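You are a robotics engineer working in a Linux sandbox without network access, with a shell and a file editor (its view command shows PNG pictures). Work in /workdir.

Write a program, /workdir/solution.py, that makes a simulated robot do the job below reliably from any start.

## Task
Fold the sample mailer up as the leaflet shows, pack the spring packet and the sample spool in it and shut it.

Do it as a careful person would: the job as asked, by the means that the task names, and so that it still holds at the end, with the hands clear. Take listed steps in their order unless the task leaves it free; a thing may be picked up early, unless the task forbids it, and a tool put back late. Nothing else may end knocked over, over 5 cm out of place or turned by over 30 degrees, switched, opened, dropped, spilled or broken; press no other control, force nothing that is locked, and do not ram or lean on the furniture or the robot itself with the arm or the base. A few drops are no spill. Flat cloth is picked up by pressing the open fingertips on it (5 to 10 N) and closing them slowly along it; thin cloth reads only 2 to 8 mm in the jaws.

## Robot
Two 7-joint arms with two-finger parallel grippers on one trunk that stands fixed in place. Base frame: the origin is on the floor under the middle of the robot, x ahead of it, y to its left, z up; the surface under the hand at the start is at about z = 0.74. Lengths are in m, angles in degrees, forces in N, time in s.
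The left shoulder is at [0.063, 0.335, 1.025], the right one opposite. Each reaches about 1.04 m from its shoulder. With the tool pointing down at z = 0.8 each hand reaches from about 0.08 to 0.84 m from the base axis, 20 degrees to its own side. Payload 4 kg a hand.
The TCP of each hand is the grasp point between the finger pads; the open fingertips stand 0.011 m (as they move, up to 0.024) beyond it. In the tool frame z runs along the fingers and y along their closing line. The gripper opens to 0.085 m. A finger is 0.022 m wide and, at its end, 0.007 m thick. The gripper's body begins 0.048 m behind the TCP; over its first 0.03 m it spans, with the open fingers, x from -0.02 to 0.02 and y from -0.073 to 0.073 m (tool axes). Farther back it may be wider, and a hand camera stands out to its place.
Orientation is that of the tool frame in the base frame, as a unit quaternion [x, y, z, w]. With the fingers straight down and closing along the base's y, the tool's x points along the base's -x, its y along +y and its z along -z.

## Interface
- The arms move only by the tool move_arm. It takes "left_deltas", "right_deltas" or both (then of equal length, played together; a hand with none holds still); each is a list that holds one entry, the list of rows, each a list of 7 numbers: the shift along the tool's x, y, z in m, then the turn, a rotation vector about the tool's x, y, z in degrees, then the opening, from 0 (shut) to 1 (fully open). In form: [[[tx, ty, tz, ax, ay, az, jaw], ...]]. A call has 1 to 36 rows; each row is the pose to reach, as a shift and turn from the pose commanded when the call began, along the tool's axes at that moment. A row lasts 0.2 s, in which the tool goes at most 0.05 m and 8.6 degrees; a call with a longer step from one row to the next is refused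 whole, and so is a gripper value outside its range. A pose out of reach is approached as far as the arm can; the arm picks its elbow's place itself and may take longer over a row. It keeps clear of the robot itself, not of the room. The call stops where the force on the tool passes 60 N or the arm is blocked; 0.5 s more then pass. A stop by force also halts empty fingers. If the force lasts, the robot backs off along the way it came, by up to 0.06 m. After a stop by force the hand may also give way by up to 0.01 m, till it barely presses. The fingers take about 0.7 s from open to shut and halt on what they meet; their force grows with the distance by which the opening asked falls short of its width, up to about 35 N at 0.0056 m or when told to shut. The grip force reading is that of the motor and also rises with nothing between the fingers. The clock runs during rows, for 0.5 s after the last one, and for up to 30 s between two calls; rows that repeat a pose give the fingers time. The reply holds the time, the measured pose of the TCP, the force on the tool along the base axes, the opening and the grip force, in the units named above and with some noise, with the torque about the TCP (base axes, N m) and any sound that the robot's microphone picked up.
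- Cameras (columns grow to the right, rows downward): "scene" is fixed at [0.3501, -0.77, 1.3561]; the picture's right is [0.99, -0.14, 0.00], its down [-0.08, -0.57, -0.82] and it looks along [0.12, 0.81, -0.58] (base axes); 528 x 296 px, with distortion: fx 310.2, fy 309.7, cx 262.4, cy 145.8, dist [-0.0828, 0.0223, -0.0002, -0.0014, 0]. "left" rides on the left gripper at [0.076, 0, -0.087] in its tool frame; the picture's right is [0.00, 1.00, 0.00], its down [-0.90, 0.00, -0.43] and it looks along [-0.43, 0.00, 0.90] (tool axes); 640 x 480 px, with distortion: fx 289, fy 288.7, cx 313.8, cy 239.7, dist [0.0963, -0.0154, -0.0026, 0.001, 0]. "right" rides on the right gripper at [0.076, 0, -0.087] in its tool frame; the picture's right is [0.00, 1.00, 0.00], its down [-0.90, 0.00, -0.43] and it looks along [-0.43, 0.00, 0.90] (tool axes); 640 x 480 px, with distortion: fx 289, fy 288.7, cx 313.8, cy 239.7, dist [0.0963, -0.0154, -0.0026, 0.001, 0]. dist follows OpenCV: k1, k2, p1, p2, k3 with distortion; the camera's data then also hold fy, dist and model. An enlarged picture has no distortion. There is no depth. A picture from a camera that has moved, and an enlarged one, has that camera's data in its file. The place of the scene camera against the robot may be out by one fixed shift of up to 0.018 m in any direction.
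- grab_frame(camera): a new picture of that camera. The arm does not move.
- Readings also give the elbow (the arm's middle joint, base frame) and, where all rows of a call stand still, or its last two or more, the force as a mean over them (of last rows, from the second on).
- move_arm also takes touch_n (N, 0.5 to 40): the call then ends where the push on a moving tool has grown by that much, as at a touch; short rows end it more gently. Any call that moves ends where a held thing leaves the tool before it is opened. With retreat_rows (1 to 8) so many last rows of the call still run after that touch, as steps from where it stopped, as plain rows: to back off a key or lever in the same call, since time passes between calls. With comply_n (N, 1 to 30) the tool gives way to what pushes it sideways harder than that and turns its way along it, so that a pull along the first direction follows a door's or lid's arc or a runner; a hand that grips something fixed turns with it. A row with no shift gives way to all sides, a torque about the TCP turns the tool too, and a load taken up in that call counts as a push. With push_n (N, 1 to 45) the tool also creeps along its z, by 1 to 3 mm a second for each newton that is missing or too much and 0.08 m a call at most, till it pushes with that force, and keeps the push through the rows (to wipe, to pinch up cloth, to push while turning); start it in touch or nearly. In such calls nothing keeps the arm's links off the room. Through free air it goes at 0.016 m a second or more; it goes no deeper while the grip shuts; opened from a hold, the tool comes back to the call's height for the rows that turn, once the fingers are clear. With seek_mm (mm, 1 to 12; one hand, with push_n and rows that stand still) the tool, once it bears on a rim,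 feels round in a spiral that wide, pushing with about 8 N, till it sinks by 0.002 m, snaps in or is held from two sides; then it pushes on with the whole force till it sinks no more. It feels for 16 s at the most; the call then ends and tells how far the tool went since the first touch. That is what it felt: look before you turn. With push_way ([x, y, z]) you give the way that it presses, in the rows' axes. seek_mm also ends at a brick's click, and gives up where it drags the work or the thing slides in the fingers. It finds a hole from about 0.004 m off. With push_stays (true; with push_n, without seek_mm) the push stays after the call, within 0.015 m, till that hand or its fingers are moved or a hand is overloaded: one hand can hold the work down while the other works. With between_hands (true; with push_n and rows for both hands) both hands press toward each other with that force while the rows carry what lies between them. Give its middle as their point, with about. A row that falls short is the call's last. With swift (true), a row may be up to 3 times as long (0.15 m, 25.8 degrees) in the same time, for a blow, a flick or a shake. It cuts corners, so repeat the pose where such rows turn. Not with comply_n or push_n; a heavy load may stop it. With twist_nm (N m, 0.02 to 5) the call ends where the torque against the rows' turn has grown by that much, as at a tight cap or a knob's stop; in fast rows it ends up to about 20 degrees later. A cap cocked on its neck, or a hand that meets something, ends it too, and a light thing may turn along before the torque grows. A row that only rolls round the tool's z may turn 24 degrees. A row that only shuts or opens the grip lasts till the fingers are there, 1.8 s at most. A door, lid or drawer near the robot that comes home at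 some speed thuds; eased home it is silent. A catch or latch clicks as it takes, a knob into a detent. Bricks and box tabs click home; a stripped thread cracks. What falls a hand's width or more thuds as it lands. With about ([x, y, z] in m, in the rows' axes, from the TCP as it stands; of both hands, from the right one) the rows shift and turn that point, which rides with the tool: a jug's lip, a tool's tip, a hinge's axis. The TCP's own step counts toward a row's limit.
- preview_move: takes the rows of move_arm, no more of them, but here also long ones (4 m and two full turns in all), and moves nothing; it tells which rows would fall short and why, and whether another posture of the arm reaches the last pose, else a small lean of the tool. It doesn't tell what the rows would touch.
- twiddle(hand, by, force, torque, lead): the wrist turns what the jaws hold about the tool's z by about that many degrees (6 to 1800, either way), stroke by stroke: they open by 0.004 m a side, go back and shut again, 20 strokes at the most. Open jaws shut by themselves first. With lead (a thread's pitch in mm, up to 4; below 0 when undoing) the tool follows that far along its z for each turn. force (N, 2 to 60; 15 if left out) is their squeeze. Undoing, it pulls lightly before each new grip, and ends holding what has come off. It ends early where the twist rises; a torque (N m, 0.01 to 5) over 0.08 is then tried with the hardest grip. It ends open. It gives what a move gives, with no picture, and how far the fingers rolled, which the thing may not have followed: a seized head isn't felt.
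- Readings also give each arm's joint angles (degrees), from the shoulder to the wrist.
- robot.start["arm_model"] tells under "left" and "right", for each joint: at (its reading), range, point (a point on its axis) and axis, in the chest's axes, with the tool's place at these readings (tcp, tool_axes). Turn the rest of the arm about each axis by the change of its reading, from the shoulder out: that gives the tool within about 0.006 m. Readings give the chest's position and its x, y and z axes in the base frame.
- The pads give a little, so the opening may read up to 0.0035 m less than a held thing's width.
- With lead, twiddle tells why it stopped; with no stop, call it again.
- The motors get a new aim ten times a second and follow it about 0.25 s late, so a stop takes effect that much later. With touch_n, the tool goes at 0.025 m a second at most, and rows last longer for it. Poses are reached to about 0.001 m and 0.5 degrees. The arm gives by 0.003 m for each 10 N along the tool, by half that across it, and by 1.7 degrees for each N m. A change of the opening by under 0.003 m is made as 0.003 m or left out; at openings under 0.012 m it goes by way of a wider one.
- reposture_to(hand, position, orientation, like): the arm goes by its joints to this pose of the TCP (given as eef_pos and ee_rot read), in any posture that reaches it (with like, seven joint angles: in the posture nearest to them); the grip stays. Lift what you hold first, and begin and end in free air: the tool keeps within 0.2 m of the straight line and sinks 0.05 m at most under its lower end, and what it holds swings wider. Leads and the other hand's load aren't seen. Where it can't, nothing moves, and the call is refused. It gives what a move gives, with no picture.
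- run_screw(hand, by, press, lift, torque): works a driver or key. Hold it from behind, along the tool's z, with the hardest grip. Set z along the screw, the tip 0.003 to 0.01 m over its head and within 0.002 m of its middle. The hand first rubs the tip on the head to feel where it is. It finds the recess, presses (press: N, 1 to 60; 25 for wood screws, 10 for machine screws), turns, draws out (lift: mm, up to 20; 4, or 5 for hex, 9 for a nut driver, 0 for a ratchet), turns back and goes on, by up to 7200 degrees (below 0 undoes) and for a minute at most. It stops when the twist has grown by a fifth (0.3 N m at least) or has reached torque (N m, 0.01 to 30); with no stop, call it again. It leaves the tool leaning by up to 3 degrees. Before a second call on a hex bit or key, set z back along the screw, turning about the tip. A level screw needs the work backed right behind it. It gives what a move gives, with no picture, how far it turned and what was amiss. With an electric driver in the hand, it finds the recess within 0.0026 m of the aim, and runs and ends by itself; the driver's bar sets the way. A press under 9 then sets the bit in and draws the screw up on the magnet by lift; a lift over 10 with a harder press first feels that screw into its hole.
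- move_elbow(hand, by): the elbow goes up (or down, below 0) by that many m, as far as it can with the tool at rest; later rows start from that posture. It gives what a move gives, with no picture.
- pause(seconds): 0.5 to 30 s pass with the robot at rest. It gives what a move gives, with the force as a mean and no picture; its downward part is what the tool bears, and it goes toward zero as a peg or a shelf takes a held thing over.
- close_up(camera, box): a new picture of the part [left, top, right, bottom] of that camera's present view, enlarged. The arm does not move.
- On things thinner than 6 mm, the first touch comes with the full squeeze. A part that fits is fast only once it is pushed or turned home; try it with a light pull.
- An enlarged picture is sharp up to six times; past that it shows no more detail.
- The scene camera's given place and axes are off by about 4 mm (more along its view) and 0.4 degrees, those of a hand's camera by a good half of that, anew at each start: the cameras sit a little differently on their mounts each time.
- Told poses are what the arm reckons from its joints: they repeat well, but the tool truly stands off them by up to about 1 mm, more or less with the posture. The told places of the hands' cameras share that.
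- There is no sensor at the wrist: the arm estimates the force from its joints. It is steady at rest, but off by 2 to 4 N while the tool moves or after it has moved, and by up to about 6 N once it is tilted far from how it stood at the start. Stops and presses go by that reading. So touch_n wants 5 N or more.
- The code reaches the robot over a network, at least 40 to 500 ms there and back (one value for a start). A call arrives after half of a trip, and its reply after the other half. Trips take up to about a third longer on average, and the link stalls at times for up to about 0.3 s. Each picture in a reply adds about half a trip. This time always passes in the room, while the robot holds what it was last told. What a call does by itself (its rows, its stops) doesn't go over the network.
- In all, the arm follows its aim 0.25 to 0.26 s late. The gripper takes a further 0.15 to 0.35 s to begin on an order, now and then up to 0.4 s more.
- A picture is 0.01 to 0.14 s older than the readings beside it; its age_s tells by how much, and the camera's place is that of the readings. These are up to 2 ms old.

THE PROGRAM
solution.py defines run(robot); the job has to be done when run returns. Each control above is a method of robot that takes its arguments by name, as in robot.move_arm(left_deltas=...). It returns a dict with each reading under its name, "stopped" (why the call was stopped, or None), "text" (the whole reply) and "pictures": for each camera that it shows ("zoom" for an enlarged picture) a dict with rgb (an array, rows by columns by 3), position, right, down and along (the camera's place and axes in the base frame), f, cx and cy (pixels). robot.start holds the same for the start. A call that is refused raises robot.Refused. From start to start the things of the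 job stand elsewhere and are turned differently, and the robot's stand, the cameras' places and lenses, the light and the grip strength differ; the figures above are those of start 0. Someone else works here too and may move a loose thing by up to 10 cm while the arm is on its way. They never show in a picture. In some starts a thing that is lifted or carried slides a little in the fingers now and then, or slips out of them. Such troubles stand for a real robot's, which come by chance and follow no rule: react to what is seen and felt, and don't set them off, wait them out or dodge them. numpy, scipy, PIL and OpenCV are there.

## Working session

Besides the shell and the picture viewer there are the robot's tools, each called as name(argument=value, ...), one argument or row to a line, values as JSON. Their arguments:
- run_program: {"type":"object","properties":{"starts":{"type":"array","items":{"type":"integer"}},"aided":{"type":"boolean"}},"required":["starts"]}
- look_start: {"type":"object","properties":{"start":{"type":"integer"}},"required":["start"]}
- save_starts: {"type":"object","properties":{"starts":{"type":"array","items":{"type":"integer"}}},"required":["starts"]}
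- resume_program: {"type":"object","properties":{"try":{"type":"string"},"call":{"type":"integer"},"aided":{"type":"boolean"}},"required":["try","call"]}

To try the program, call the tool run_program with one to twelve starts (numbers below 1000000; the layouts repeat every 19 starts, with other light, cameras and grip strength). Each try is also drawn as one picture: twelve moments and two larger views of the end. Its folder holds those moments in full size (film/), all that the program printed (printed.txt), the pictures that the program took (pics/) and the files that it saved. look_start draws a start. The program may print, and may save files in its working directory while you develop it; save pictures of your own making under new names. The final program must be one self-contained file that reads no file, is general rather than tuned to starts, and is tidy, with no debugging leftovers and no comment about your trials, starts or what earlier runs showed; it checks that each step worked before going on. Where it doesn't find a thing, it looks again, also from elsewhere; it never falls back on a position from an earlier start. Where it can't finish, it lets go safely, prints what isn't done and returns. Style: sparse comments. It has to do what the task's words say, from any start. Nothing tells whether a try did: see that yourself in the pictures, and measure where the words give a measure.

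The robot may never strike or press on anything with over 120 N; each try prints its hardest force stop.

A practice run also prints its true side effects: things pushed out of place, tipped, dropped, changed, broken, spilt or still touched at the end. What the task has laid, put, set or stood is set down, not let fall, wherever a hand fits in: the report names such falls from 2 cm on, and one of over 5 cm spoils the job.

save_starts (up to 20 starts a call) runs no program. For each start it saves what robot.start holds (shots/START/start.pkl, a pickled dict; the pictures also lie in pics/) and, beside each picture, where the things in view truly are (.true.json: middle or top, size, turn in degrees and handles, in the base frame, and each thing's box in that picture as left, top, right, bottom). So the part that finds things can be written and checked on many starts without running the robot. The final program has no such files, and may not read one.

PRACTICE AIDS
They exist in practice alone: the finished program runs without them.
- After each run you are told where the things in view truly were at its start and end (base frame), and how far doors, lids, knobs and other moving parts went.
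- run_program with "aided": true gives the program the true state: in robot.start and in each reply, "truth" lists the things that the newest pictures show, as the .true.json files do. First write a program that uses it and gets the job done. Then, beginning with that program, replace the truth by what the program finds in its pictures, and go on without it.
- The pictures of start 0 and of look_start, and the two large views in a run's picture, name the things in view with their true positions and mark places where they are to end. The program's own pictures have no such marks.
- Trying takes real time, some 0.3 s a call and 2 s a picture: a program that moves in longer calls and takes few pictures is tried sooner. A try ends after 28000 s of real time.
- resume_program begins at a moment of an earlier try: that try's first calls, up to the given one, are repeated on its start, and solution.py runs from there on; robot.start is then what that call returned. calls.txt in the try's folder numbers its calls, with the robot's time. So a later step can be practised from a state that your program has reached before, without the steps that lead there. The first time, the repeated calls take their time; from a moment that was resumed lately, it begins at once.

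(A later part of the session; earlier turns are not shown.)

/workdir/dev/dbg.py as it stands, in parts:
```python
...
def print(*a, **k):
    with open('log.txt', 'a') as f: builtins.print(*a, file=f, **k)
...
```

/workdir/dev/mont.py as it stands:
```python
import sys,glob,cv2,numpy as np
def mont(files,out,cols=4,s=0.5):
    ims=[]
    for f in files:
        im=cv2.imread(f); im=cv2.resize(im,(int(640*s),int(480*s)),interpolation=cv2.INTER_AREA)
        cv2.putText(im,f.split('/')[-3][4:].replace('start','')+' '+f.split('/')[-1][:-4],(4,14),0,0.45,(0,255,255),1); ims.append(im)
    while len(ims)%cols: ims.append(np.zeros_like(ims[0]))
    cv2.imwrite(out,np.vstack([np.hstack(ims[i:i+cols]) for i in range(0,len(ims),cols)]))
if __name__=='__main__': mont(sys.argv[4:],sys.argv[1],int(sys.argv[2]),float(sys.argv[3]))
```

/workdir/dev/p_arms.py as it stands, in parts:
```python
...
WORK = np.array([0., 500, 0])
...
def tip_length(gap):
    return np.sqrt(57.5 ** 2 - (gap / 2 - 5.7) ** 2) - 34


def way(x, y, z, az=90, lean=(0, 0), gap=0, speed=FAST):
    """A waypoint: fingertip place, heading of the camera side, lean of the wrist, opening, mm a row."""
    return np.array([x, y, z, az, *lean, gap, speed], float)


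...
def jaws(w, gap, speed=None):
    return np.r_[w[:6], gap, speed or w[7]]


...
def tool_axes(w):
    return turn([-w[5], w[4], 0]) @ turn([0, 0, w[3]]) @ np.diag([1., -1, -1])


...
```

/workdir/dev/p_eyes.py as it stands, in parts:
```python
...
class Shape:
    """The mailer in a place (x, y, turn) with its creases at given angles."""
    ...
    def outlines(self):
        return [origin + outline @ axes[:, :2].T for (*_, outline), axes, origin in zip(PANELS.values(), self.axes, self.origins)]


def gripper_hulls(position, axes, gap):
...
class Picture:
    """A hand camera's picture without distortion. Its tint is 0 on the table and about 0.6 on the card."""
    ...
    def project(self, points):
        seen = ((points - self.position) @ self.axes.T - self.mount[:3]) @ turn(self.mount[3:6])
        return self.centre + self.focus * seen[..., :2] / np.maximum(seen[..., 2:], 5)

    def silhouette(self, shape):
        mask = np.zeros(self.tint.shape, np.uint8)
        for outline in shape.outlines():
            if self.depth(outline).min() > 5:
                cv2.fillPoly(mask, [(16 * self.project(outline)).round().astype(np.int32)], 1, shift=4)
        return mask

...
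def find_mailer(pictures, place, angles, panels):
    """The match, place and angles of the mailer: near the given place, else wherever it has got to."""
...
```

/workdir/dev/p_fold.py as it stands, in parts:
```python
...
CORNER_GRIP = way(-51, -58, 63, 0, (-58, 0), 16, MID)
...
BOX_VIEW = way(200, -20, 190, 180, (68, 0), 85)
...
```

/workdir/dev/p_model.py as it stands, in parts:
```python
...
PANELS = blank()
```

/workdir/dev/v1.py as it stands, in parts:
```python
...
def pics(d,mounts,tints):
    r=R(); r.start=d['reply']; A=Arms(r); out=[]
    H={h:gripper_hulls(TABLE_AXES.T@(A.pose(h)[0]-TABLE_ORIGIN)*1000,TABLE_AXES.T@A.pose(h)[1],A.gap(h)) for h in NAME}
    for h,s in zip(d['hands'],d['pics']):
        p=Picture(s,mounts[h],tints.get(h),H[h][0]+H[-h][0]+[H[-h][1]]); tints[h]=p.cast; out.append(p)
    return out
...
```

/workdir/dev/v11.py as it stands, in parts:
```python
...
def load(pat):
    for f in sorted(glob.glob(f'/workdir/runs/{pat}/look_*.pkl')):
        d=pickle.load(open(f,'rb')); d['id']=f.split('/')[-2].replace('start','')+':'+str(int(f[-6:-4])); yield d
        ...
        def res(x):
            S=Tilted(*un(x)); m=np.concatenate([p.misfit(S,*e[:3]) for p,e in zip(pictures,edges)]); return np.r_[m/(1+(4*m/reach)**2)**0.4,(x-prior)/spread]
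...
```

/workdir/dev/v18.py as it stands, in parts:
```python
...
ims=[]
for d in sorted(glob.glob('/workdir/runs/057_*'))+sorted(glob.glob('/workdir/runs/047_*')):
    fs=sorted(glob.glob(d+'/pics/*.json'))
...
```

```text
truly, at the start (base frame, m): sample mailer middle [0.447, -0.048, 0.741], turned -114.0 degrees; spring packet middle [0.605, -0.306, 0.749], turned 171.0 degrees; sample mailer inside top [0.451, -0.05, 0.743], turned -114.0 degrees; sample spool middle [0.52, 0.389, 0.749], turned 150.0 degrees; sample mailer left inner wall middle [0.526, 0.129, 0.741], turned to 0.0 degrees (shut 90.0, open 0.0); sample mailer left wall top middle [0.512, 0.098, 0.741], turned to 0.0 degrees (shut 90.0, open 0.0); sample mailer right back ear middle [0.479, -0.188, 0.741], turned to 0.0 degrees (shut 90.0, open 0.0); sample mailer right lid wing middle [0.563, -0.216, 0.741], turned to 0.0 degrees (shut 90.0, open 0.0); sample mailer left front ear middle [0.415, 0.092, 0.741], turned to -0.0 degrees (shut 90.0, open 0.0); sample mailer left outer wall middle [0.498, 0.066, 0.741], turned to -0.0 degrees (shut 90.0, open 0.0); sample mailer right outer wall middle [0.396, -0.162, 0.741], turned to -0.0 degrees (shut 90.0, open 0.0); sample mailer right wall top middle [0.382, -0.194, 0.741], turned to 0.0 degrees (shut 90.0, open 0.0); sample mailer right inner wall middle [0.368, -0.225, 0.741], turned to 0.0 degrees (shut 90.0, open 0.0); sample mailer back wall middle [0.527, -0.084, 0.741], turned to -0.0 degrees (shut 90.0, open 0.0); sample mailer lid middle [0.606, -0.119, 0.741], turned to -0.0 degrees (shut 90.0, open 0.0); sample mailer left back ear middle [0.573, 0.022, 0.741], turned to 0.0 degrees (shut 90.0, open 0.0)
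truly, at the end (base frame, m): sample mailer middle [0.509, 0.001, 0.741], turned -88.0 degrees; sample mailer right wall top middle [0.512, -0.089, 0.805], turned to 87.0 degrees (shut 90.0, open 0.0); sample mailer left wall top middle [0.505, 0.091, 0.805], turned to 86.1 degrees (shut 90.0, open 0.0); sample mailer right outer wall middle [0.512, -0.092, 0.773], turned to 89.6 degrees (shut 90.0, open 0.0); sample mailer left outer wall middle [0.505, 0.094, 0.773], turned to 89.6 degrees (shut 90.0, open 0.0); sample mailer right inner wall middle [0.512, -0.085, 0.774], turned to 92.3 degrees (shut 90.0, open 0.0); sample mailer right lid wing middle [0.513, -0.076, 0.779], turned to 101.2 degrees (shut 90.0, open 0.0); sample mailer left inner wall middle [0.506, 0.087, 0.774], turned to 93.3 degrees (shut 90.0, open 0.0); sample mailer lid middle [0.509, 0.001, 0.802], turned to 91.4 degrees (shut 90.0, open 0.0); sample mailer front wall middle [0.452, -0.001, 0.773], turned to 89.3 degrees (shut 90.0, open 0.0); sample mailer tuck flap middle [0.455, -0.001, 0.772], turned to 88.2 degrees (shut 90.0, open 0.0); sample mailer back wall middle [0.565, 0.003, 0.773], turned to 91.0 degrees (shut 90.0, open 0.0); leaflet middle [0.891, -0.102, 0.873], turned -93.0 degrees
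truly, parts that move: sample mailer left inner wall turns from 90 (shut) to 0 (open) degrees: 0 at the start, 0 to 109.1 on the way, 93.3 at the end; sample mailer left wall top turns from 90 (shut) to 0 (open) degrees: 0 at the start, -0.2 to 99.2 on the way, 86.1 at the end; sample mailer right back ear turns from 90 (shut) to 0 (open) degrees: 0 at the start, -34.2 to 160.9 on the way, 89.5 at the end; sample mailer right lid wing turns from 90 (shut) to 0 (open) degrees: 0 at the start, 0 to 172 on the way, 101.2 at the end; sample mailer left front ear turns from 90 (shut) to 0 (open) degrees: -0 at the start, -27.9 to 161.8 on the way, 89.5 at the end; sample mailer left outer wall turns from 90 (shut) to 0 (open) degrees: -0 at the start, -0 to 90.4 on the way, 89.6 at the end; sample mailer right outer wall turns from 90 (shut) to 0 (open) degrees: -0 at the start, -1.2 to 90.4 on the way, 89.6 at the end; sample mailer right wall top turns from 90 (shut) to 0 (open) degrees: 0 at the start, 0 to 98.9 on the way, 87 at the end

start 148: the program ran to its end; ended at 621 s after 252 calls; force stops 0; side effects: none; picture: runs/059_start148/film.png
truly, at the start (base frame, m): sample mailer middle [0.563, -0.039, 0.741], turned 152.0 degrees; spring packet middle [0.698, -0.279, 0.749], turned -155.0 degrees; sample mailer inside top [0.561, -0.042, 0.743], turned 152.0 degrees; sample spool middle [0.678, 0.434, 0.749], turned -48.0 degrees; sample mailer left lid wing middle [0.572, -0.243, 0.741], turned to 0.0 degrees (shut 90.0, open 0.0); sample mailer lid middle [0.48, -0.192, 0.741], turned to -0.0 degrees (shut 90.0, open 0.0); sample mailer left back ear middle [0.623, -0.17, 0.741], turned to 0.0 degrees (shut 90.0, open 0.0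); sample mailer tuck flap middle [0.441, -0.265, 0.741], turned to -0.0 degrees (shut 90.0, open 0.0); sample mailer back wall middle [0.521, -0.116, 0.741], turned to -0.0 degrees (shut 90.0, open 0.0); sample mailer right lid wing middle [0.387, -0.142, 0.741], turned to 0.0 degrees (shut 90.0, open 0.0); sample mailer right front ear middle [0.504, 0.092, 0.741], turned to -0.0 degrees (shut 90.0, open 0.0); sample mailer left outer wall middle [0.673, -0.098, 0.741], turned to -0.0 degrees (shut 90.0, open 0.0); sample mailer right back ear middle [0.421, -0.06, 0.741], turned to 0.0 degrees (shut 90.0, open 0.0); sample mailer left wall top middle [0.704, -0.115, 0.741], turned to 0.0 degrees (shut 90.0, open 0.0); sample mailer left inner wall middle [0.734, -0.131, 0.741], turned to 0.0 degrees (shut 90.0, open 0.0); sample mailer right wall top middle [0.423, 0.038, 0.741], turned to -0.0 degrees (shut 90.0, open 0.0)
truly, at the end (base frame, m): sample mailer middle [0.508, -0.001, 0.741], turned -90.0 degrees; sample mailer right wall top middle [0.508, -0.091, 0.805], turned to 89.2 degrees (shut 90.0, open 0.0); sample mailer left wall top middle [0.508, 0.089, 0.805], turned to 87.1 degrees (shut 90.0, open 0.0); sample mailer right outer wall middle [0.508, -0.095, 0.773], turned to 89.6 degrees (shut 90.0, open 0.0); sample mailer left outer wall middle [0.508, 0.092, 0.773], turned to 89.6 degrees (shut 90.0, open 0.0); sample mailer right inner wall middle [0.508, -0.087, 0.774], turned to 90.1 degrees (shut 90.0, open 0.0); sample mailer left lid wing middle [0.51, 0.08, 0.779], turned to 93.4 degrees (shut 90.0, open 0.0); sample mailer left inner wall middle [0.508, 0.085, 0.774], turned to 92.2 degrees (shut 90.0, open 0.0); sample mailer right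 lid wing middle [0.509, -0.079, 0.779], turned to 101.2 degrees (shut 90.0, open 0.0); sample mailer lid middle [0.509, -0.001, 0.802], turned to 91.5 degrees (shut 90.0, open 0.0); sample mailer front wall middle [0.451, -0.001, 0.773], turned to 89.4 degrees (shut 90.0, open 0.0); sample mailer tuck flap middle [0.455, -0.001, 0.772], turned to 88.1 degrees (shut 90.0, open 0.0); sample mailer back wall middle [0.564, -0.001, 0.773], turned to 90.9 degrees (shut 90.0, open 0.0)
truly, parts that move: sample mailer left lid wing turns from 90 (shut) to 0 (open) degrees: 0 at the start, -1.5 to 172 on the way, 93.4 at the end; sample mailer lid turns from 90 (shut) to 0 (open) degrees: -0 at the start, -1.4 to 91.5 on the way, 91.5 at the end; sample mailer left back ear turns from 90 (shut) to 0 (open) degrees: 0 at the start, -31.7 to 164.3 on the way, 89.5 at the end; sample mailer tuck flap turns from 90 (shut) to 0 (open) degrees: -0 at the start, -0 to 115.3 on the way, 88.1 at the end; sample mailer back wall turns from 90 (shut) to 0 (open) degrees: -0 at the start, -0 to 149 on the way, 90.9 at the end; sample mailer right lid wing turns from 90 (shut) to 0 (open) degrees: 0 at the start, 0 to 172 on the way, 101.2 at the end; sample mailer right front ear turns from 90 (shut) to 0 (open) degrees: -0 at the start, -34.2 to 163.1 on the way, 89.5 at the end; sample mailer left outer wall turns from 90 (shut) to 0 (open) degrees: -0 at the start, -0 to 90.4 on the way, 89.6 at the end

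start 150: the program ran to its end; ended at 651 s after 265 calls; force stops 0; side effects: none; picture: runs/059_start150/film.png
truly, at the start (base frame, m): sample mailer middle [0.588, 0.039, 0.741], turned 169.0 degrees; spring packet middle [0.689, -0.233, 0.749], turned -4.0 degrees; sample mailer inside top [0.587, 0.035, 0.743], turned 169.0 degrees; sample spool middle [0.466, 0.235, 0.749], turned 41.0 degrees; sample mailer right front ear middle [0.492, 0.147, 0.741], turned to -0.0 degrees (shut 90.0, open 0.0); sample mailer front wall middle [0.605, 0.125, 0.741], turned to 0.0 degrees (shut 90.0, open 0.0); sample mailer right outer wall middle [0.466, 0.064, 0.741], turned to -0.0 degrees (shut 90.0, open 0.0); sample mailer right wall top middle [0.431, 0.07, 0.741], turned to 0.0 degrees (shut 90.0, open 0.0); sample mailer right inner wall middle [0.398, 0.077, 0.741], turned to 0.0 degrees (shut 90.0, open 0.0); sample mailer right back ear middle [0.458, -0.023, 0.741], turned to 0.0 degrees (shut 90.0, open 0.0); sample mailer left front ear middle [0.718, 0.102, 0.741], turned to -0.0 degrees (shut 90.0, open 0.0); sample mailer back wall middle [0.571, -0.047, 0.741], turned to -0.0 degrees (shut 90.0, open 0.0); sample mailer left outer wall middle [0.711, 0.015, 0.741], turned to -0.0 degrees (shut 90.0, open 0.0); sample mailer left wall top middle [0.745, 0.008, 0.741], turned to 0.0 degrees (shut 90.0, open 0.0); sample mailer right lid wing middle [0.451, -0.112, 0.741], turned to 0.0 degrees (shut 90.0, open 0.0); sample mailer left back ear middle [0.684, -0.068, 0.741], turned to 0.0 degrees (shut 90.0, open 0.0)
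truly, at the end (base frame, m): sample mailer middle [0.506, -0.001, 0.741], turned -89.0 degrees; sample mailer left wall top middle [0.504, 0.089, 0.805], turned to 88.7 degrees (shut 90.0, open 0.0); sample mailer right wall top middle [0.509, -0.091, 0.805], turned to 87.8 degrees (shut 90.0, open 0.0); sample mailer left outer wall middle [0.504, 0.093, 0.773], turned to 89.6 degrees (shut 90.0, open 0.0); sample mailer right outer wall middle [0.509, -0.095, 0.773], turned to 89.6 degrees (shut 90.0, open 0.0); sample mailer left inner wall middle [0.504, 0.085, 0.774], turned to 90.6 degrees (shut 90.0, open 0.0); sample mailer right inner wall middle [0.509, -0.087, 0.774], turned to 91.5 degrees (shut 90.0, open 0.0); sample mailer left lid wing middle [0.506, 0.077, 0.779], turned to 101.1 degrees (shut 90.0, open 0.0); sample mailer right lid wing middle [0.509, -0.078, 0.779], turned to 101.1 degrees (shut 90.0, open 0.0); sample mailer lid middle [0.507, -0.001, 0.802], turned to 91.5 degrees (shut 90.0, open 0.0); sample mailer front wall middle [0.45, -0.002, 0.773], turned to 89.3 degrees (shut 90.0, open 0.0); sample mailer tuck flap middle [0.453, -0.002, 0.772], turned to 88.1 degrees (shut 90.0, open 0.0); sample mailer back wall middle [0.562, 0.0, 0.773], turned to 90.9 degrees (shut 90.0, open 0.0)
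truly, parts that move: sample mailer right front ear turns from 90 (shut) to 0 (open) degrees: -0 at the start, -27.9 to 165.1 on the way, 89.5 at the end; sample mailer front wall turns from 90 (shut) to 0 (open) degrees: 0 at the start, 0 to 147 on the way, 89.3 at the end; sample mailer right outer wall turns from 90 (shut) to 0 (open) degrees: -0 at the start, -0.9 to 90.4 on the way, 89.6 at the end; sample mailer right wall top turns from 90 (shut) to 0 (open) degrees: 0 at the start, 0 to 99 on the way, 87.8 at the end; sample mailer right inner wall turns from 90 (shut) to 0 (open) degrees: 0 at the start, 0 to 100.4 on the way, 91.5 at the end; sample mailer right back ear turns from 90 (shut) to 0 (open) degrees: 0 at the start, -29.9 to 159.5 on the way, 89.5 at the end; sample mailer left front ear turns from 90 (shut) to 0 (open) degrees: -0 at the start, -27.9 to 164.1 on the way, 89.5 at the end; sample mailer back wall turns from 90 (shut) to 0 (open) degrees: -0 at the start, -0 to 148.6 on the way, 90.9 at the end

start 151: the program ran to its end; ended at 652 s after 264 calls; force stops 0; side effects: none; picture: runs/059_start151/film.png
truly, at the start (base frame, m): sample mailer middle [0.528, 0.001, 0.741], turned 154.0 degrees; spring packet middle [0.454, -0.351, 0.749], turned -59.0 degrees; sample mailer inside top [0.526, -0.003, 0.743], turned 154.0 degrees; sample spool middle [0.415, 0.381, 0.749], turned 142.0 degrees; sample mailer lid middle [0.45, -0.155, 0.741], turned to -0.0 degrees (shut 90.0, open 0.0); sample mailer right front ear middle [0.464, 0.13, 0.741], turned to -0.0 degrees (shut 90.0, open 0.0); sample mailer tuck flap middle [0.414, -0.23, 0.741], turned to -0.0 degrees (shut 90.0, open 0.0); sample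 mailer right lid wing middle [0.356, -0.109, 0.741], turned to 0.0 degrees (shut 90.0, open 0.0); sample mailer back wall middle [0.489, -0.078, 0.741], turned to -0.0 degrees (shut 90.0, open 0.0); sample mailer left lid wing middle [0.544, -0.203, 0.741], turned to 0.0 degrees (shut 90.0, open 0.0); sample mailer front wall middle [0.567, 0.079, 0.741], turned to 0.0 degrees (shut 90.0, open 0.0); sample mailer right back ear middle [0.386, -0.026, 0.741], turned to 0.0 degrees (shut 90.0, open 0.0); sample mailer right wall top middle [0.385, 0.072, 0.741], turned to 0.0 degrees (shut 90.0, open 0.0); sample mailer right outer wall middle [0.416, 0.056, 0.741], turned to -0.0 degrees (shut 90.0, open 0.0); sample mailer right inner wall middle [0.354, 0.087, 0.741], turned to 0.0 degrees (shut 90.0, open 0.0); sample mailer left back ear middle [0.592, -0.128, 0.741], turned to 0.0 degrees (shut 90.0, open 0.0)
truly, at the end (base frame, m): sample mailer middle [0.506, 0.0, 0.741], turned -89.0 degrees; sample mailer left wall top middle [0.504, 0.091, 0.805], turned to 86.5 degrees (shut 90.0, open 0.0); sample mailer right wall top middle [0.508, -0.09, 0.805], turned to 88.2 degrees (shut 90.0, open 0.0); sample mailer left outer wall middle [0.504, 0.094, 0.773], turned to 89.6 degrees (shut 90.0, open 0.0); sample mailer left inner wall middle [0.505, 0.087, 0.774], turned to 92.8 degrees (shut 90.0, open 0.0); sample mailer right outer wall middle [0.508, -0.093, 0.773], turned to 89.6 degrees (shut 90.0, open 0.0); sample mailer right inner wall middle [0.508, -0.086, 0.774], turned to 91.2 degrees (shut 90.0, open 0.0); sample mailer right lid wing middle [0.509, -0.077, 0.779], turned to 101.4 degrees (shut 90.0, open 0.0); sample mailer lid middle [0.507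, 0.0, 0.802], turned to 91.4 degrees (shut 90.0, open 0.0); sample mailer front wall middle [0.449, -0.001, 0.773], turned to 89.3 degrees (shut 90.0, open 0.0); sample mailer tuck flap middle [0.452, -0.001, 0.772], turned to 88.2 degrees (shut 90.0, open 0.0); sample mailer back wall middle [0.562, 0.002, 0.773], turned to 91.0 degrees (shut 90.0, open 0.0); leaflet middle [0.864, 0.03, 0.873], turned -90.0 degrees
truly, parts that move: sample mailer lid turns from 90 (shut) to 0 (open) degrees: -0 at the start, -1.4 to 91.4 on the way, 91.4 at the end; sample mailer right front ear turns from 90 (shut) to 0 (open) degrees: -0 at the start, -36 to 164.9 on the way, 89.5 at the end; sample mailer tuck flap turns from 90 (shut) to 0 (open) degrees: -0 at the start, -0 to 115.2 on the way, 88.2 at the end; sample mailer right lid wing turns from 90 (shut) to 0 (open) degrees: 0 at the start, -0.2 to 172 on the way, 101.4 at the end; sample mailer back wall turns from 90 (shut) to 0 (open) degrees: -0 at the start, -0 to 149.1 on the way, 91 at the end; sample mailer left lid wing turns from 90 (shut) to 0 (open) degrees: 0 at the start, -1.4 to 172 on the way, 101.1 at the end; sample mailer front wall turns from 90 (shut) to 0 (open) degrees: 0 at the start, 0 to 148.8 on the way, 89.3 at the end; sample mailer right back ear turns from 90 (shut) to 0 (open) degrees: 0 at the start, -32.1 to 159.8 on the way, 89.5 at the end
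```

```bash
cd /workdir; P=runs/059_start139/pics; F=$(ls $P/*.png | tail -9); python3 dev/mont.py /tmp/a.png 3 0.7 $F; echo $F
```

```text
runs/059_start139/pics/272_left.png runs/059_start139/pics/277_left.png runs/059_start139/pics/284_left.png runs/059_start139/pics/290_right.png runs/059_start139/pics/297_right.png runs/059_start139/pics/302_right.png runs/059_start139/pics/308_right.png runs/059_start139/pics/313_right.png runs/059_start139/pics/318_right.png
```

View /tmp/a.png

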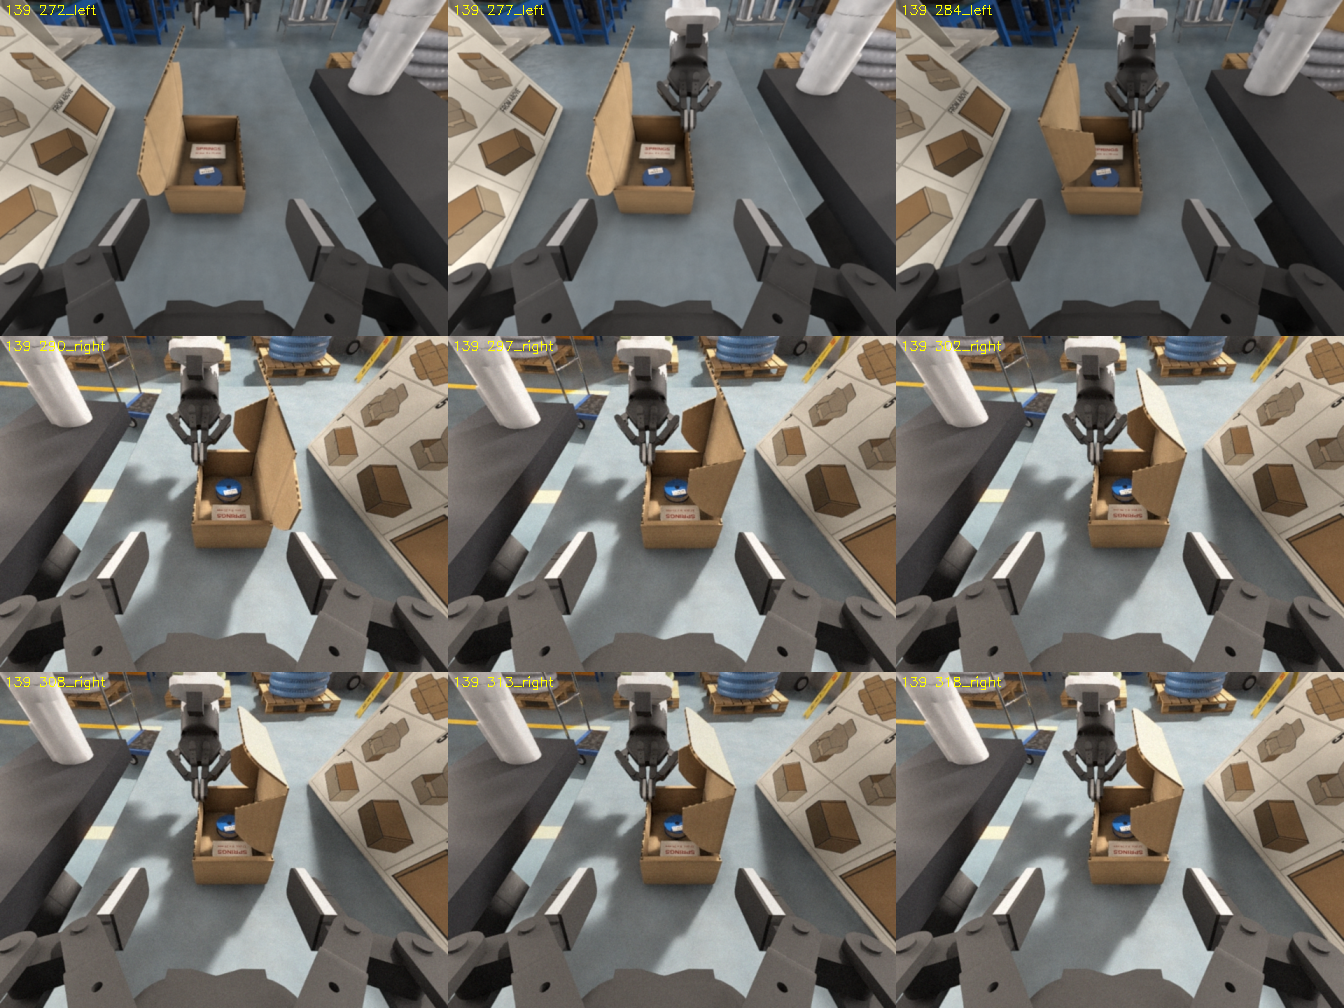

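```bash
cd /workdir/dev; cat data.py v1.py; cat v17.py; cat > v19.py <<'E'
import json,sys
for f in ('p_arms.py','p_model.py','p_eyes.py','p_fold.py'): exec(open(f).read())
def shot(f):
    j=json.load(open(f+'.json')); j['rgb']=cv2.imread(f+'.png')[...,::-1].copy(); return j
def hulls(w,own):
    ax=tool_axes(w); a,b=gripper_hulls(w[:3]-ax[:,2]*tip_length(w[6]),ax,w[6]); return a if own else a+[b]
def tab(w): w=w.copy(); w[:2]+=WORK[:2]; return w
def lidpic(d,n):
    import glob
    first=sorted(glob.glob(d+'/pics/*_right.png'))[1][:-4]
    cast=Picture(shot(first),np.zeros(7),None,hulls(way(130,480,320,90,(0,-17)),1)).cast
    return Picture(shot(f'{d}/pics/{n}_right'),np.zeros(7),cast,hulls(tab(BOX_VIEW),1)+hulls(tab(jaws(CORNER_GRIP,3)),0))
if __name__=='__main__':
    d='/workdir/runs/059_start139'
    ang={n:90. for n in PANELS}; ang.update({'base':0.,'lid':-1.,'tuck':30.,'left wing':101.,'right wing':94.})
    out=[]
    for n in (302,318):
        p=lidpic(d,n); q,pl,an=find_mailer([p],WORK,ang,['lid','tuck']); print(q,pl,an['lid'],an['tuck'],p.cast)
        rgb=np.uint8(np.exp(p.log)-4)
        for x,y in ((370,100),(385,125),(355,75),(420,100),(330,330)): print((x,y),rgb[y-1:y+2,x-1:x+2].mean((0,1)).round(),p.tint[y-1:y+2,x-1:x+2].mean().round(2))
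        im=rgb[...,::-1].copy()
        for o in Shape(pl,an).outlines(): cv2.polylines(im,[p.project(o).round().astype(np.int32)],True,(0,255,0),1)
        t=cv2.cvtColor(np.uint8(np.clip(p.tint,0,0.8)*318),cv2.COLOR_GRAY2BGR)
        out.append(np.hstack([im[0:340,220:480],t[0:340,220:480]]))
    cv2.imwrite('/tmp/a.png',cv2.resize(np.hstack(out),None,fx=1.4,fy=1.4))
E
python3 v19.py
```

```text
import pickle,glob,sys,time
for f in ('p_arms','p_model'): exec(open(f+'.py').read())
np.set_printoptions(precision=1, suppress=True, linewidth=220)
SHORT = {'front wall':'F','back wall':'B','left front ear':'lfe','right front ear':'rfe','left back ear':'lbe','right back ear':'rbe','left outer wall':'lO','left wall top':'lT','left inner wall':'lI','right outer wall':'rO','right wall top':'rT','right inner wall':'rI','lid':'L','left lid wing':'lW','right lid wing':'rW','tuck flap':'K'}
PANEL_OF = {k: k.replace(' wall', '').replace('lid wing', 'wing').replace(' flap', '') for k in SHORT}
ABBR = {PANEL_OF[k]: v for k, v in SHORT.items()}
def looks(run):
    out=[]; ang=dict.fromkeys(PANELS,0.); items={}
    for f in sorted(glob.glob(f'/workdir/runs/{run.replace("_","_start")}/look_*.pkl')):
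        d=pickle.load(open(f,'rb')); th=d['truth']; d['seen']=set()
        for k,v in PANEL_OF.items():
            if 'sample mailer '+k in th: ang[v]=th['sample mailer '+k]['now']; d['seen'].add(v)
        for n in ('left','right'):
            if n+' outer' not in d['seen'] and n+' inner' in d['seen']:
                ang[n+' outer']=89.6 if ang[n+' inner']>70 else np.degrees(np.arcsin(np.clip((1000*th[f'sample mailer {n} inner wall']['centre'][2]-741.4)/100,-1,1))); d['seen'].add(n+' outer')
        for n in WIDTH:
            if n in th: items[n]=np.array([-1000*th[n]['centre'][1],1000*th[n]['centre'][0],th[n]['yaw']+90])
        d['true']=dict(ang); d['true_items']=dict(items); d['id']=f'{run}:{int(f[-6:-4])}'; out.append(d)
    return out
RUNS=[r.split('/')[-1].replace('start','') for r in sorted(glob.glob('/workdir/runs/04[12]_*'))]
exec(open('data.py').read()); exec(open('p_eyes.py').read())
class R: pass
def pics(d,mounts,tints):
    r=R(); r.start=d['reply']; A=Arms(r); out=[]
    H={h:gripper_hulls(TABLE_AXES.T@(A.pose(h)[0]-TABLE_ORIGIN)*1000,TABLE_AXES.T@A.pose(h)[1],A.gap(h)) for h in NAME}
    for h,s in zip(d['hands'],d['pics']):
        p=Picture(s,mounts[h],tints.get(h),H[h][0]+H[-h][0]+[H[-h][1]]); tints[h]=p.cast; out.append(p)
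    return out
def draw(p,place,angles,tag='',reach=3):
    im=np.clip(np.exp(p.log)[:,:,::-1]*(0.6+0.4*p.clear[...,None])+(1-p.clear[...,None])*[40,0,40],0,255).astype(np.uint8).copy(); S=Shape(place,angles)
    for o in S.outlines():
        if p.depth(o).min()>5: cv2.polylines(im,[(16*p.project(o)).astype(np.int32)],True,(0,0,255),1,cv2.LINE_AA,4)
    for q in p.edges(S,reach)[2]: cv2.circle(im,tuple((16*q).astype(int).tolist()),16,(0,255,0),-1,8,4)
    cv2.putText(im,tag,(4,16),0,0.6,(0,255,255),1); return im
def sheet(ims,cols,sc,f='/tmp/a.png'):
    ims=list(ims)
    while len(ims)%cols: ims.append(ims[0]*0)
    cv2.imwrite(f,cv2.resize(np.vstack([np.hstack(ims[i:i+cols]) for i in range(0,len(ims),cols)]),None,fx=sc,fy=sc,interpolation=cv2.INTER_AREA))
def err(a,b): e=np.array(a)-b; e[2]=wrap(e[2]); return e
FLAT=dict.fromkeys(PANELS,0.)
def calibrated(L):
    mounts={h:np.zeros(7) for h in NAME}; tints={}; pics(L[0],mounts,tints)
    i=[d['kind'] for d in L].index('calibrate'); P=[p for d in L[i:i+3] for p in pics(d,mounts,tints)]
    pl,_=refine(P,L[i]['place']+[2,-2,0.5],FLAT,(),list(mounts.values()))
    return mounts,tints,P,pl,L[i]['place']
exec(open('v11.py').read())
SEG=np.r_[0,np.cumsum((abs(np.diff(TANGENTS,axis=0)).sum(1)>1e-6)|(np.diff(OWNER)!=0))]; R={}; names=list(PANELS)
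def note(kind,P,pl,an):
    S=Shape(pl,an)
    for p in P:
        e=p.edges(S,4); m=-p.misfit(S,*e[:3])*p.depth(S.points(e[0]))/289
        for s in set(SEG[e[0]]):
            k=SEG[e[0]]==s
            if k.sum()>=5: c=POINTS[SEG==s].mean(0); R_.setdefault((kind,names[OWNER[SEG==s][0]].replace('left ','').replace('right ',''),round(c[0]*(np.sign(p.position[0]) if kind!='flat' else np.sign(c[0]))),round(c[1])),[]).append(np.median(m[k]))
R_={}
class R: pass
for r in sorted(glob.glob('/workdir/runs/045*')):
    D=list(load(r.split('/')[-1])); i=[d['kind'] for d in D].index('calibrate')
    M={h:np.zeros(7) for h in NAME}; P=[p for d in D[i:i+3] for p in pics(d,M,d['casts'])]; note('flat',P,*refine(P,D[i]['guess'],FLAT,(),list(M.values())))
    for j,d in enumerate(D[:-1]):
        if d['kind'] in('view','put_in'):
            P=pics(d,M,d['casts']); pl,an=refine(P,d['guess'],D[j+1]['angles']); note('box',P,pl,an)
for k,v in sorted(R_.items()):
    if len(v)>12 and abs(np.mean(v))>0.35: print(*k,len(v),'%.1f +- %.1f'%(np.mean(v),np.std(v)))
0.8646616541353384 [-3.24713440e+00  4.96670428e+02 -4.43147055e-01] 0.9386542940141736 27.027860269269826 [-0.03802633  0.01096988  0.02706504]
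(370, 100) [243. 239. 225.] 0.14
(385, 125) [245. 240. 223.] 0.16
(355, 75) [243. 240. 226.] 0.14
(420, 100) [200. 210. 212.] 0.01
(330, 330) [95. 98. 97.] 0.04
0.735973597359736 [-3.46285601e+00  4.96140263e+02 -4.40322382e-01] 2.5547728807256096 27.027510353134417 [-0.03802633  0.01096988  0.02706504]
(370, 100) [246. 242. 222.] 0.17
(385, 125) [246. 242. 222.] 0.17
(355, 75) [247. 244. 222.] 0.17
(420, 100) [204. 214. 216.] 0.01
(330, 330) [95. 98. 98.] 0.04
```

View /tmp/a.png

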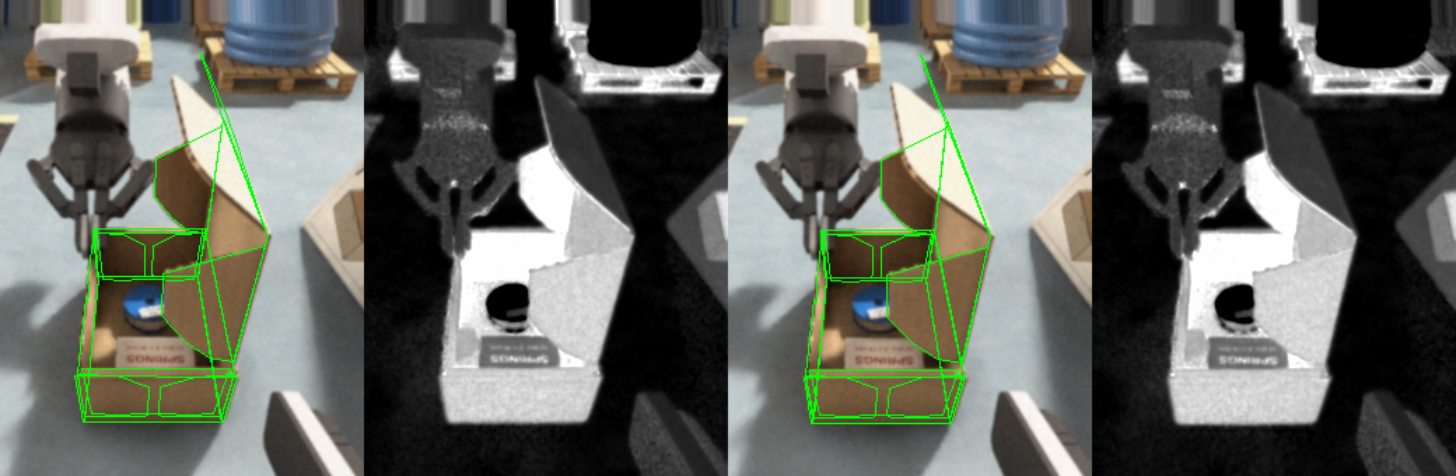

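```bash
cd /workdir/dev; cat v11.py; cat > v20.py <<'E'
exec(open('v11.py').read())
from multiprocessing import Pool
def one(r):
    out=[]
    D=list(load(r))
    for j,d in enumerate(D[:-1]):
        if d['kind'] in ('seek','pick','confirm','look') or D[j+1]['guess'] is None: continue
        for p,h in zip(pics(d,d['mounts'],d['casts']),d['hands']):
            m=cv2.erode(p.silhouette(Shape(d['place'],D[j+1]['angles'])),np.ones((9,9)))*(p.clear>0)>0
            rgb=np.exp(p.log)-4
            bad=m&(p.evidence<0)&(rgb[...,0]>170)
            if m.sum(): out.append((bad.sum()/m.sum(),r,j+1,d['kind'],h,np.median(rgb[bad],0) if bad.any() else 0,np.median(p.tint[bad]) if bad.any() else 0))
    return out
runs=[r.split('/')[-1] for r in sorted(glob.glob('/workdir/runs/04[456]*'))]
with Pool(4) as P: res=sum(P.map(one,runs),[])
res.sort(key=lambda x:-x[0]); print(len(res))
for x in res[:22]: print('%.2f'%x[0],*x[1:6],'%.2f'%x[6])
E
nproc; time python3 v20.py
```

```text
exec(open('v1.py').read())
def load(pat):
    for f in sorted(glob.glob(f'/workdir/runs/{pat}/look_*.pkl')):
        d=pickle.load(open(f,'rb')); d['id']=f.split('/')[-2].replace('start','')+':'+str(int(f[-6:-4])); yield d
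def P_of(d): return pics(d,d['mounts'],d['casts'])
if __name__=='__main__' and sys.argv[0]=='v11.py':
    class Tilted(Shape):
        def __init__(s,place,angles):
            Shape.__init__(s,place[:3],angles); R=turn([place[4],place[5],0]); c=np.array([*place[:2],0])
            s.axes=R@s.axes; s.origins=(s.origins-c)@R.T+c+[0,0,place[3]]
    def refine2(pictures,place,angles,sp):
        free=[n for n in PANELS if angles[n] not in(0,90)]; prior=np.r_[place,0,0,0,[angles[n] for n in free]]; spread=np.r_[10,10,5,sp,[2.5]*len(free)]
        un=lambda x:(x[:6],{**angles,**dict(zip(free,x[6:]))})
        def res(x):
            S=Tilted(*un(x)); m=np.concatenate([p.misfit(S,*e[:3]) for p,e in zip(pictures,edges)]); return np.r_[m/(1+(4*m/reach)**2)**0.4,(x-prior)/spread]
        x=prior
        for reach in(5,3):
            edges=[p.edges(Tilted(*un(x)),reach) for p in pictures]; x=least_squares(res,x,method='lm',x_scale=spread,xtol=1e-4,ftol=1e-3).x
        return x[:6]
    E=[]
    for d in load(sys.argv[1]):
        if d['kind'] not in('view','put_in'): continue
        P=P_of(d); q,pl,an=find_mailer(P,d['guess'],d['angles'],d['panels'])
        alt=[refine2(P,pl,an,sp) for sp in([0.3,0.2,0.2],[1,0.5,0.5],[1,0.5,0.01],[1,0.01,0.01])]
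        e=[err(p[:3],d['place'])*[d['hands'][0],1,1] for p in [pl]+alt]; E.append(e)
        if abs(e[0]).max()>2.9: print(d['id'],*e[:3],alt[1][3:])
    E=np.array(E); print('mean',*E.mean(0)); print('rms',*np.sqrt((E**2).mean(0)).round(2).tolist()); print('max',*abs(E).max(0))
2
786
0.06 046_start2 38 survey_sides 1 [212.2 202.8 190.5] 0.26
0.06 045_start5 36 survey_sides 1 [213.8 202.1 174.4] 0.25
0.06 045_start51 43 view 1 [238.3 223.7 209.1] 0.24
0.06 045_start51 38 survey_sides 1 [222.8 209.1 195.2] 0.24
0.06 046_start2 43 view 1 [217.3 207.1 194. ] 0.27
0.06 046_start2 44 view 1 [205.3 194.8 182.8] 0.26
0.06 045_start51 44 view 1 [218.1 203.8 190. ] 0.24
0.06 044_start5 42 survey_sides 1 [215.  203.6 175.3] 0.25
0.06 045_start49 44 view 1 [213.6 193.6 174.4] 0.24
0.06 045_start49 38 survey_sides 1 [210.3 190.2 171.4] 0.24
0.06 045_start5 41 view 1 [219.1 205.7 176. ] 0.27
0.06 046_start2 33 survey_sides 1 [209.8 199.2 186.3] 0.27
0.06 045_start51 42 view 1 [239.4 225.5 212.5] 0.23
0.06 045_start2 38 survey_sides 1 [213.5 202.6 190.8] 0.25
0.06 046_start2 37 put_in 1 [203.2 192.7 180.1] 0.26
0.06 045_start5 31 survey_sides 1 [215.8 202.5 173.7] 0.26
0.06 046_start47 38 survey_sides 1 [217.3 193.6 169.2] 0.27
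0.06 044_start50 43 view 1 [206.  205.2 201.4] 0.29
0.06 045_start51 37 put_in 1 [244.9 230.4 214.5] 0.23
0.06 045_start5 42 view 1 [207.1 194.1 166.2] 0.27
0.06 045_start5 40 view 1 [209.8 198.1 170.8] 0.25
0.06 045_start51 33 survey_sides 1 [241.6 225.5 209.6] 0.24
real	0m9.408s
user	0m16.628s
sys	0m1.315s
```

```bash
cd /workdir/dev; cat > v21.py <<'E'
import glob
exec(open('v19.py').read().split("if __name__")[0])
ims=[]
for d in sorted(glob.glob('/workdir/runs/05[79]_*'))+sorted(glob.glob('/workdir/runs/047_*')):
    if d[-3:] in ('117','107'): continue
    f=sorted(glob.glob(d+'/pics/*_right.png'))[-3]
    im=cv2.resize(cv2.imread(f)[30:330,250:450],None,fx=0.65,fy=0.65,interpolation=cv2.INTER_AREA)
    cv2.putText(im,d.split('start')[1],(2,190),0,0.5,(0,255,255),1); ims.append(im)
c=11
while len(ims)%c: ims.append(np.zeros_like(ims[0]))
cv2.imwrite('/tmp/a.png',np.vstack([np.hstack(ims[i:i+c]) for i in range(0,len(ims),c)]))
E
python3 v21.py; cd ..; python3 dev/mont.py /tmp/b.png 6 0.36 $(ls runs/059_start139/pics/*_right.png | head -24)
```

```text
(no output)
```

View /tmp/a.png

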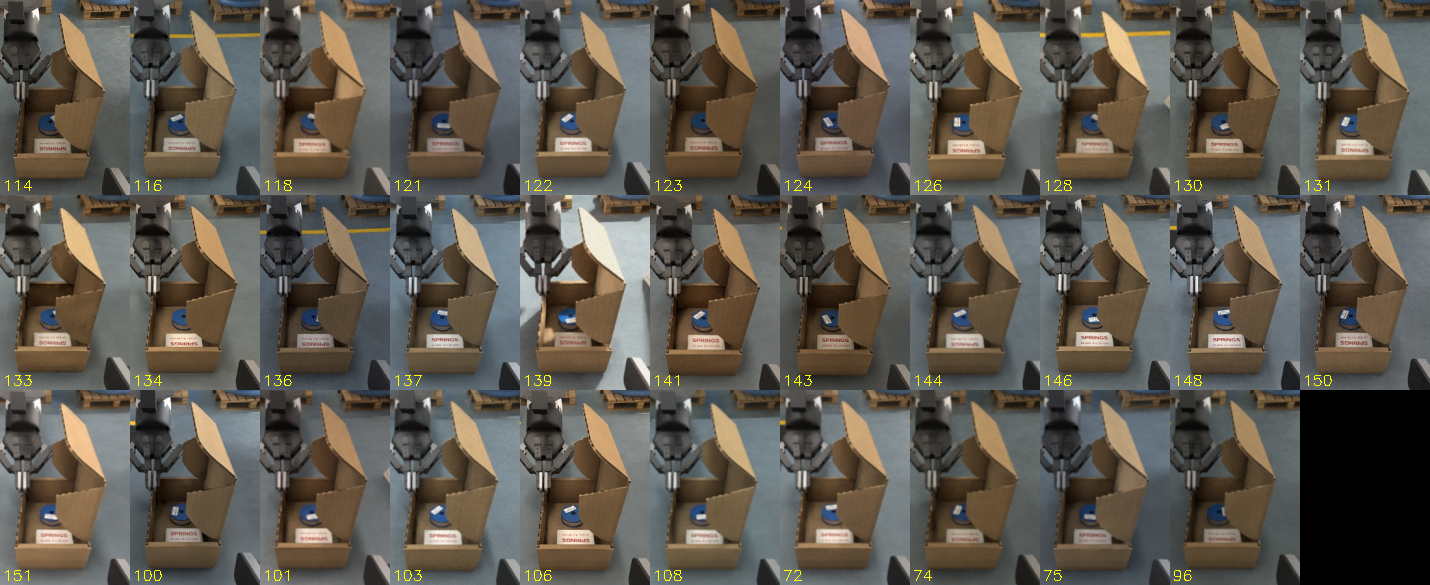

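View /tmp/b.png

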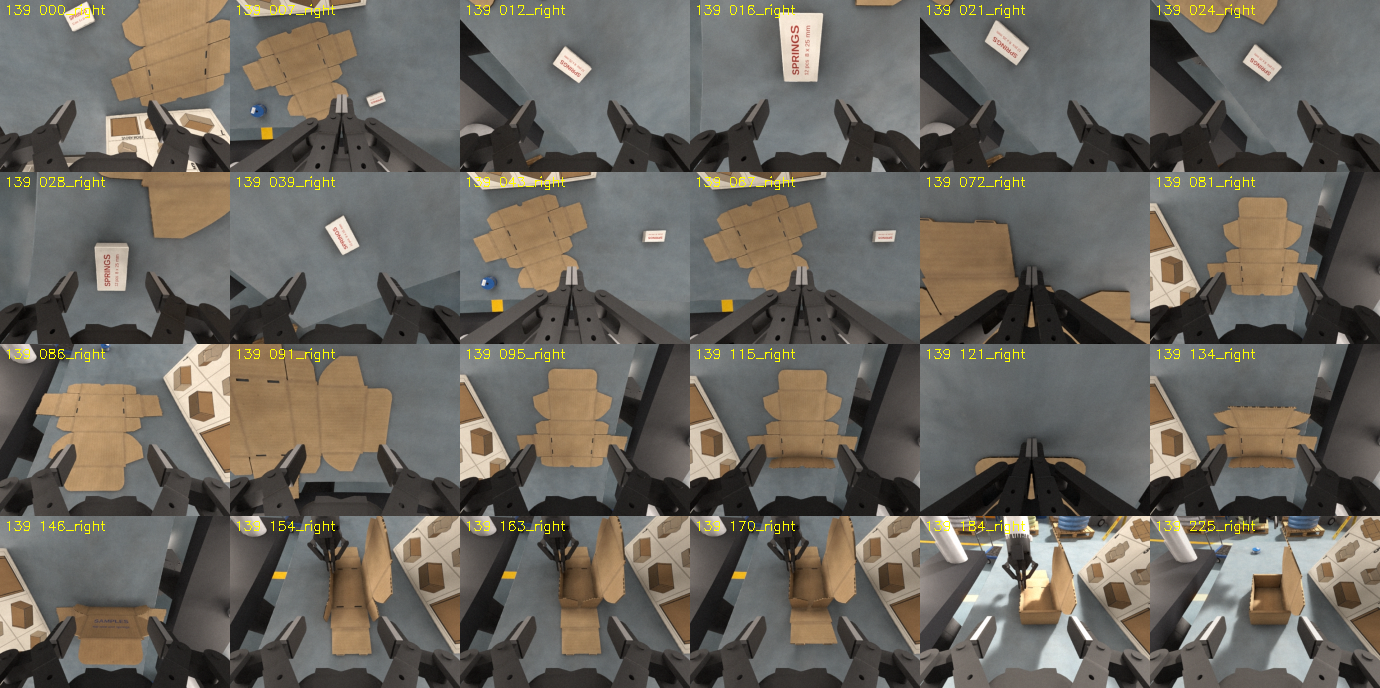

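```bash
cd /workdir/dev
cat > v22.py <<'E'
import glob,json,cv2,numpy as np
for d in sorted(glob.glob('/workdir/runs/05[79]_*'))+sorted(glob.glob('/workdir/runs/04[4-7]_*')):
    R=[]
    for f in sorted(glob.glob(d+'/pics/*t.png')):
        im=cv2.imread(f)[::4,::4]; a=json.load(open(f[:-3]+'json'))['along']
        R.append((f.split('/')[-1][:5],int(np.percentile(im[...,1],75)),round(100*(im[...,1]>225).mean()),int(np.degrees(np.arctan2(a[1],a[0]))),int(np.degrees(np.arcsin(-a[2])))))
    m=np.median([r[1] for r in R])
    odd=[r for r in R if r[1]>m+45]
    if odd: print(d.split('/')[-1],m,len(odd),*['%s:%d/%d az%d el%d,'%r for r in odd[:9]])
    if d.endswith('139'): print('   all late right:',*['%s:%d az%d el%d,'%(r[0],r[1],r[3],r[4]) for r in R if r[0][-1]=='r' and int(r[0][:3])>160])
E
python3 v22.py
```

```text
057_start116 130.5 1 055_l:177/0 az100 el64,
057_start126 122.5 2 226_l:170/3 az-90 el47, 294_l:170/2 az-89 el47,
057_start128 126.0 1 350_l:183/3 az-89 el47,
059_start139 124.0 2 184_r:179/8 az90 el47, 232_r:197/3 az-89 el50,
   all late right: 163_r:114 az89 el60, 170_r:116 az89 el60, 184_r:179 az90 el47, 225_r:167 az89 el47, 229_r:109 az-120 el64, 232_r:197 az-89 el50, 245_r:168 az89 el47, 248_r:168 az89 el47, 261_r:159 az89 el47, 268_r:164 az89 el47, 271_r:167 az89 el47, 290_r:156 az89 el47, 297_r:159 az90 el47, 302_r:162 az90 el47, 308_r:157 az90 el47, 313_r:152 az90 el47, 318_r:164 az90 el47,
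044_start39 115.0 9 179_l:168/6 az-89 el47, 221_l:173/6 az-90 el47, 232_l:174/7 az-90 el47, 239_l:163/5 az-90 el47, 242_l:168/5 az-90 el47, 260_l:164/5 az-90 el47, 263_l:176/6 az-90 el47, 268_l:164/6 az-90 el47, 275_l:169/6 az-90 el47,
```

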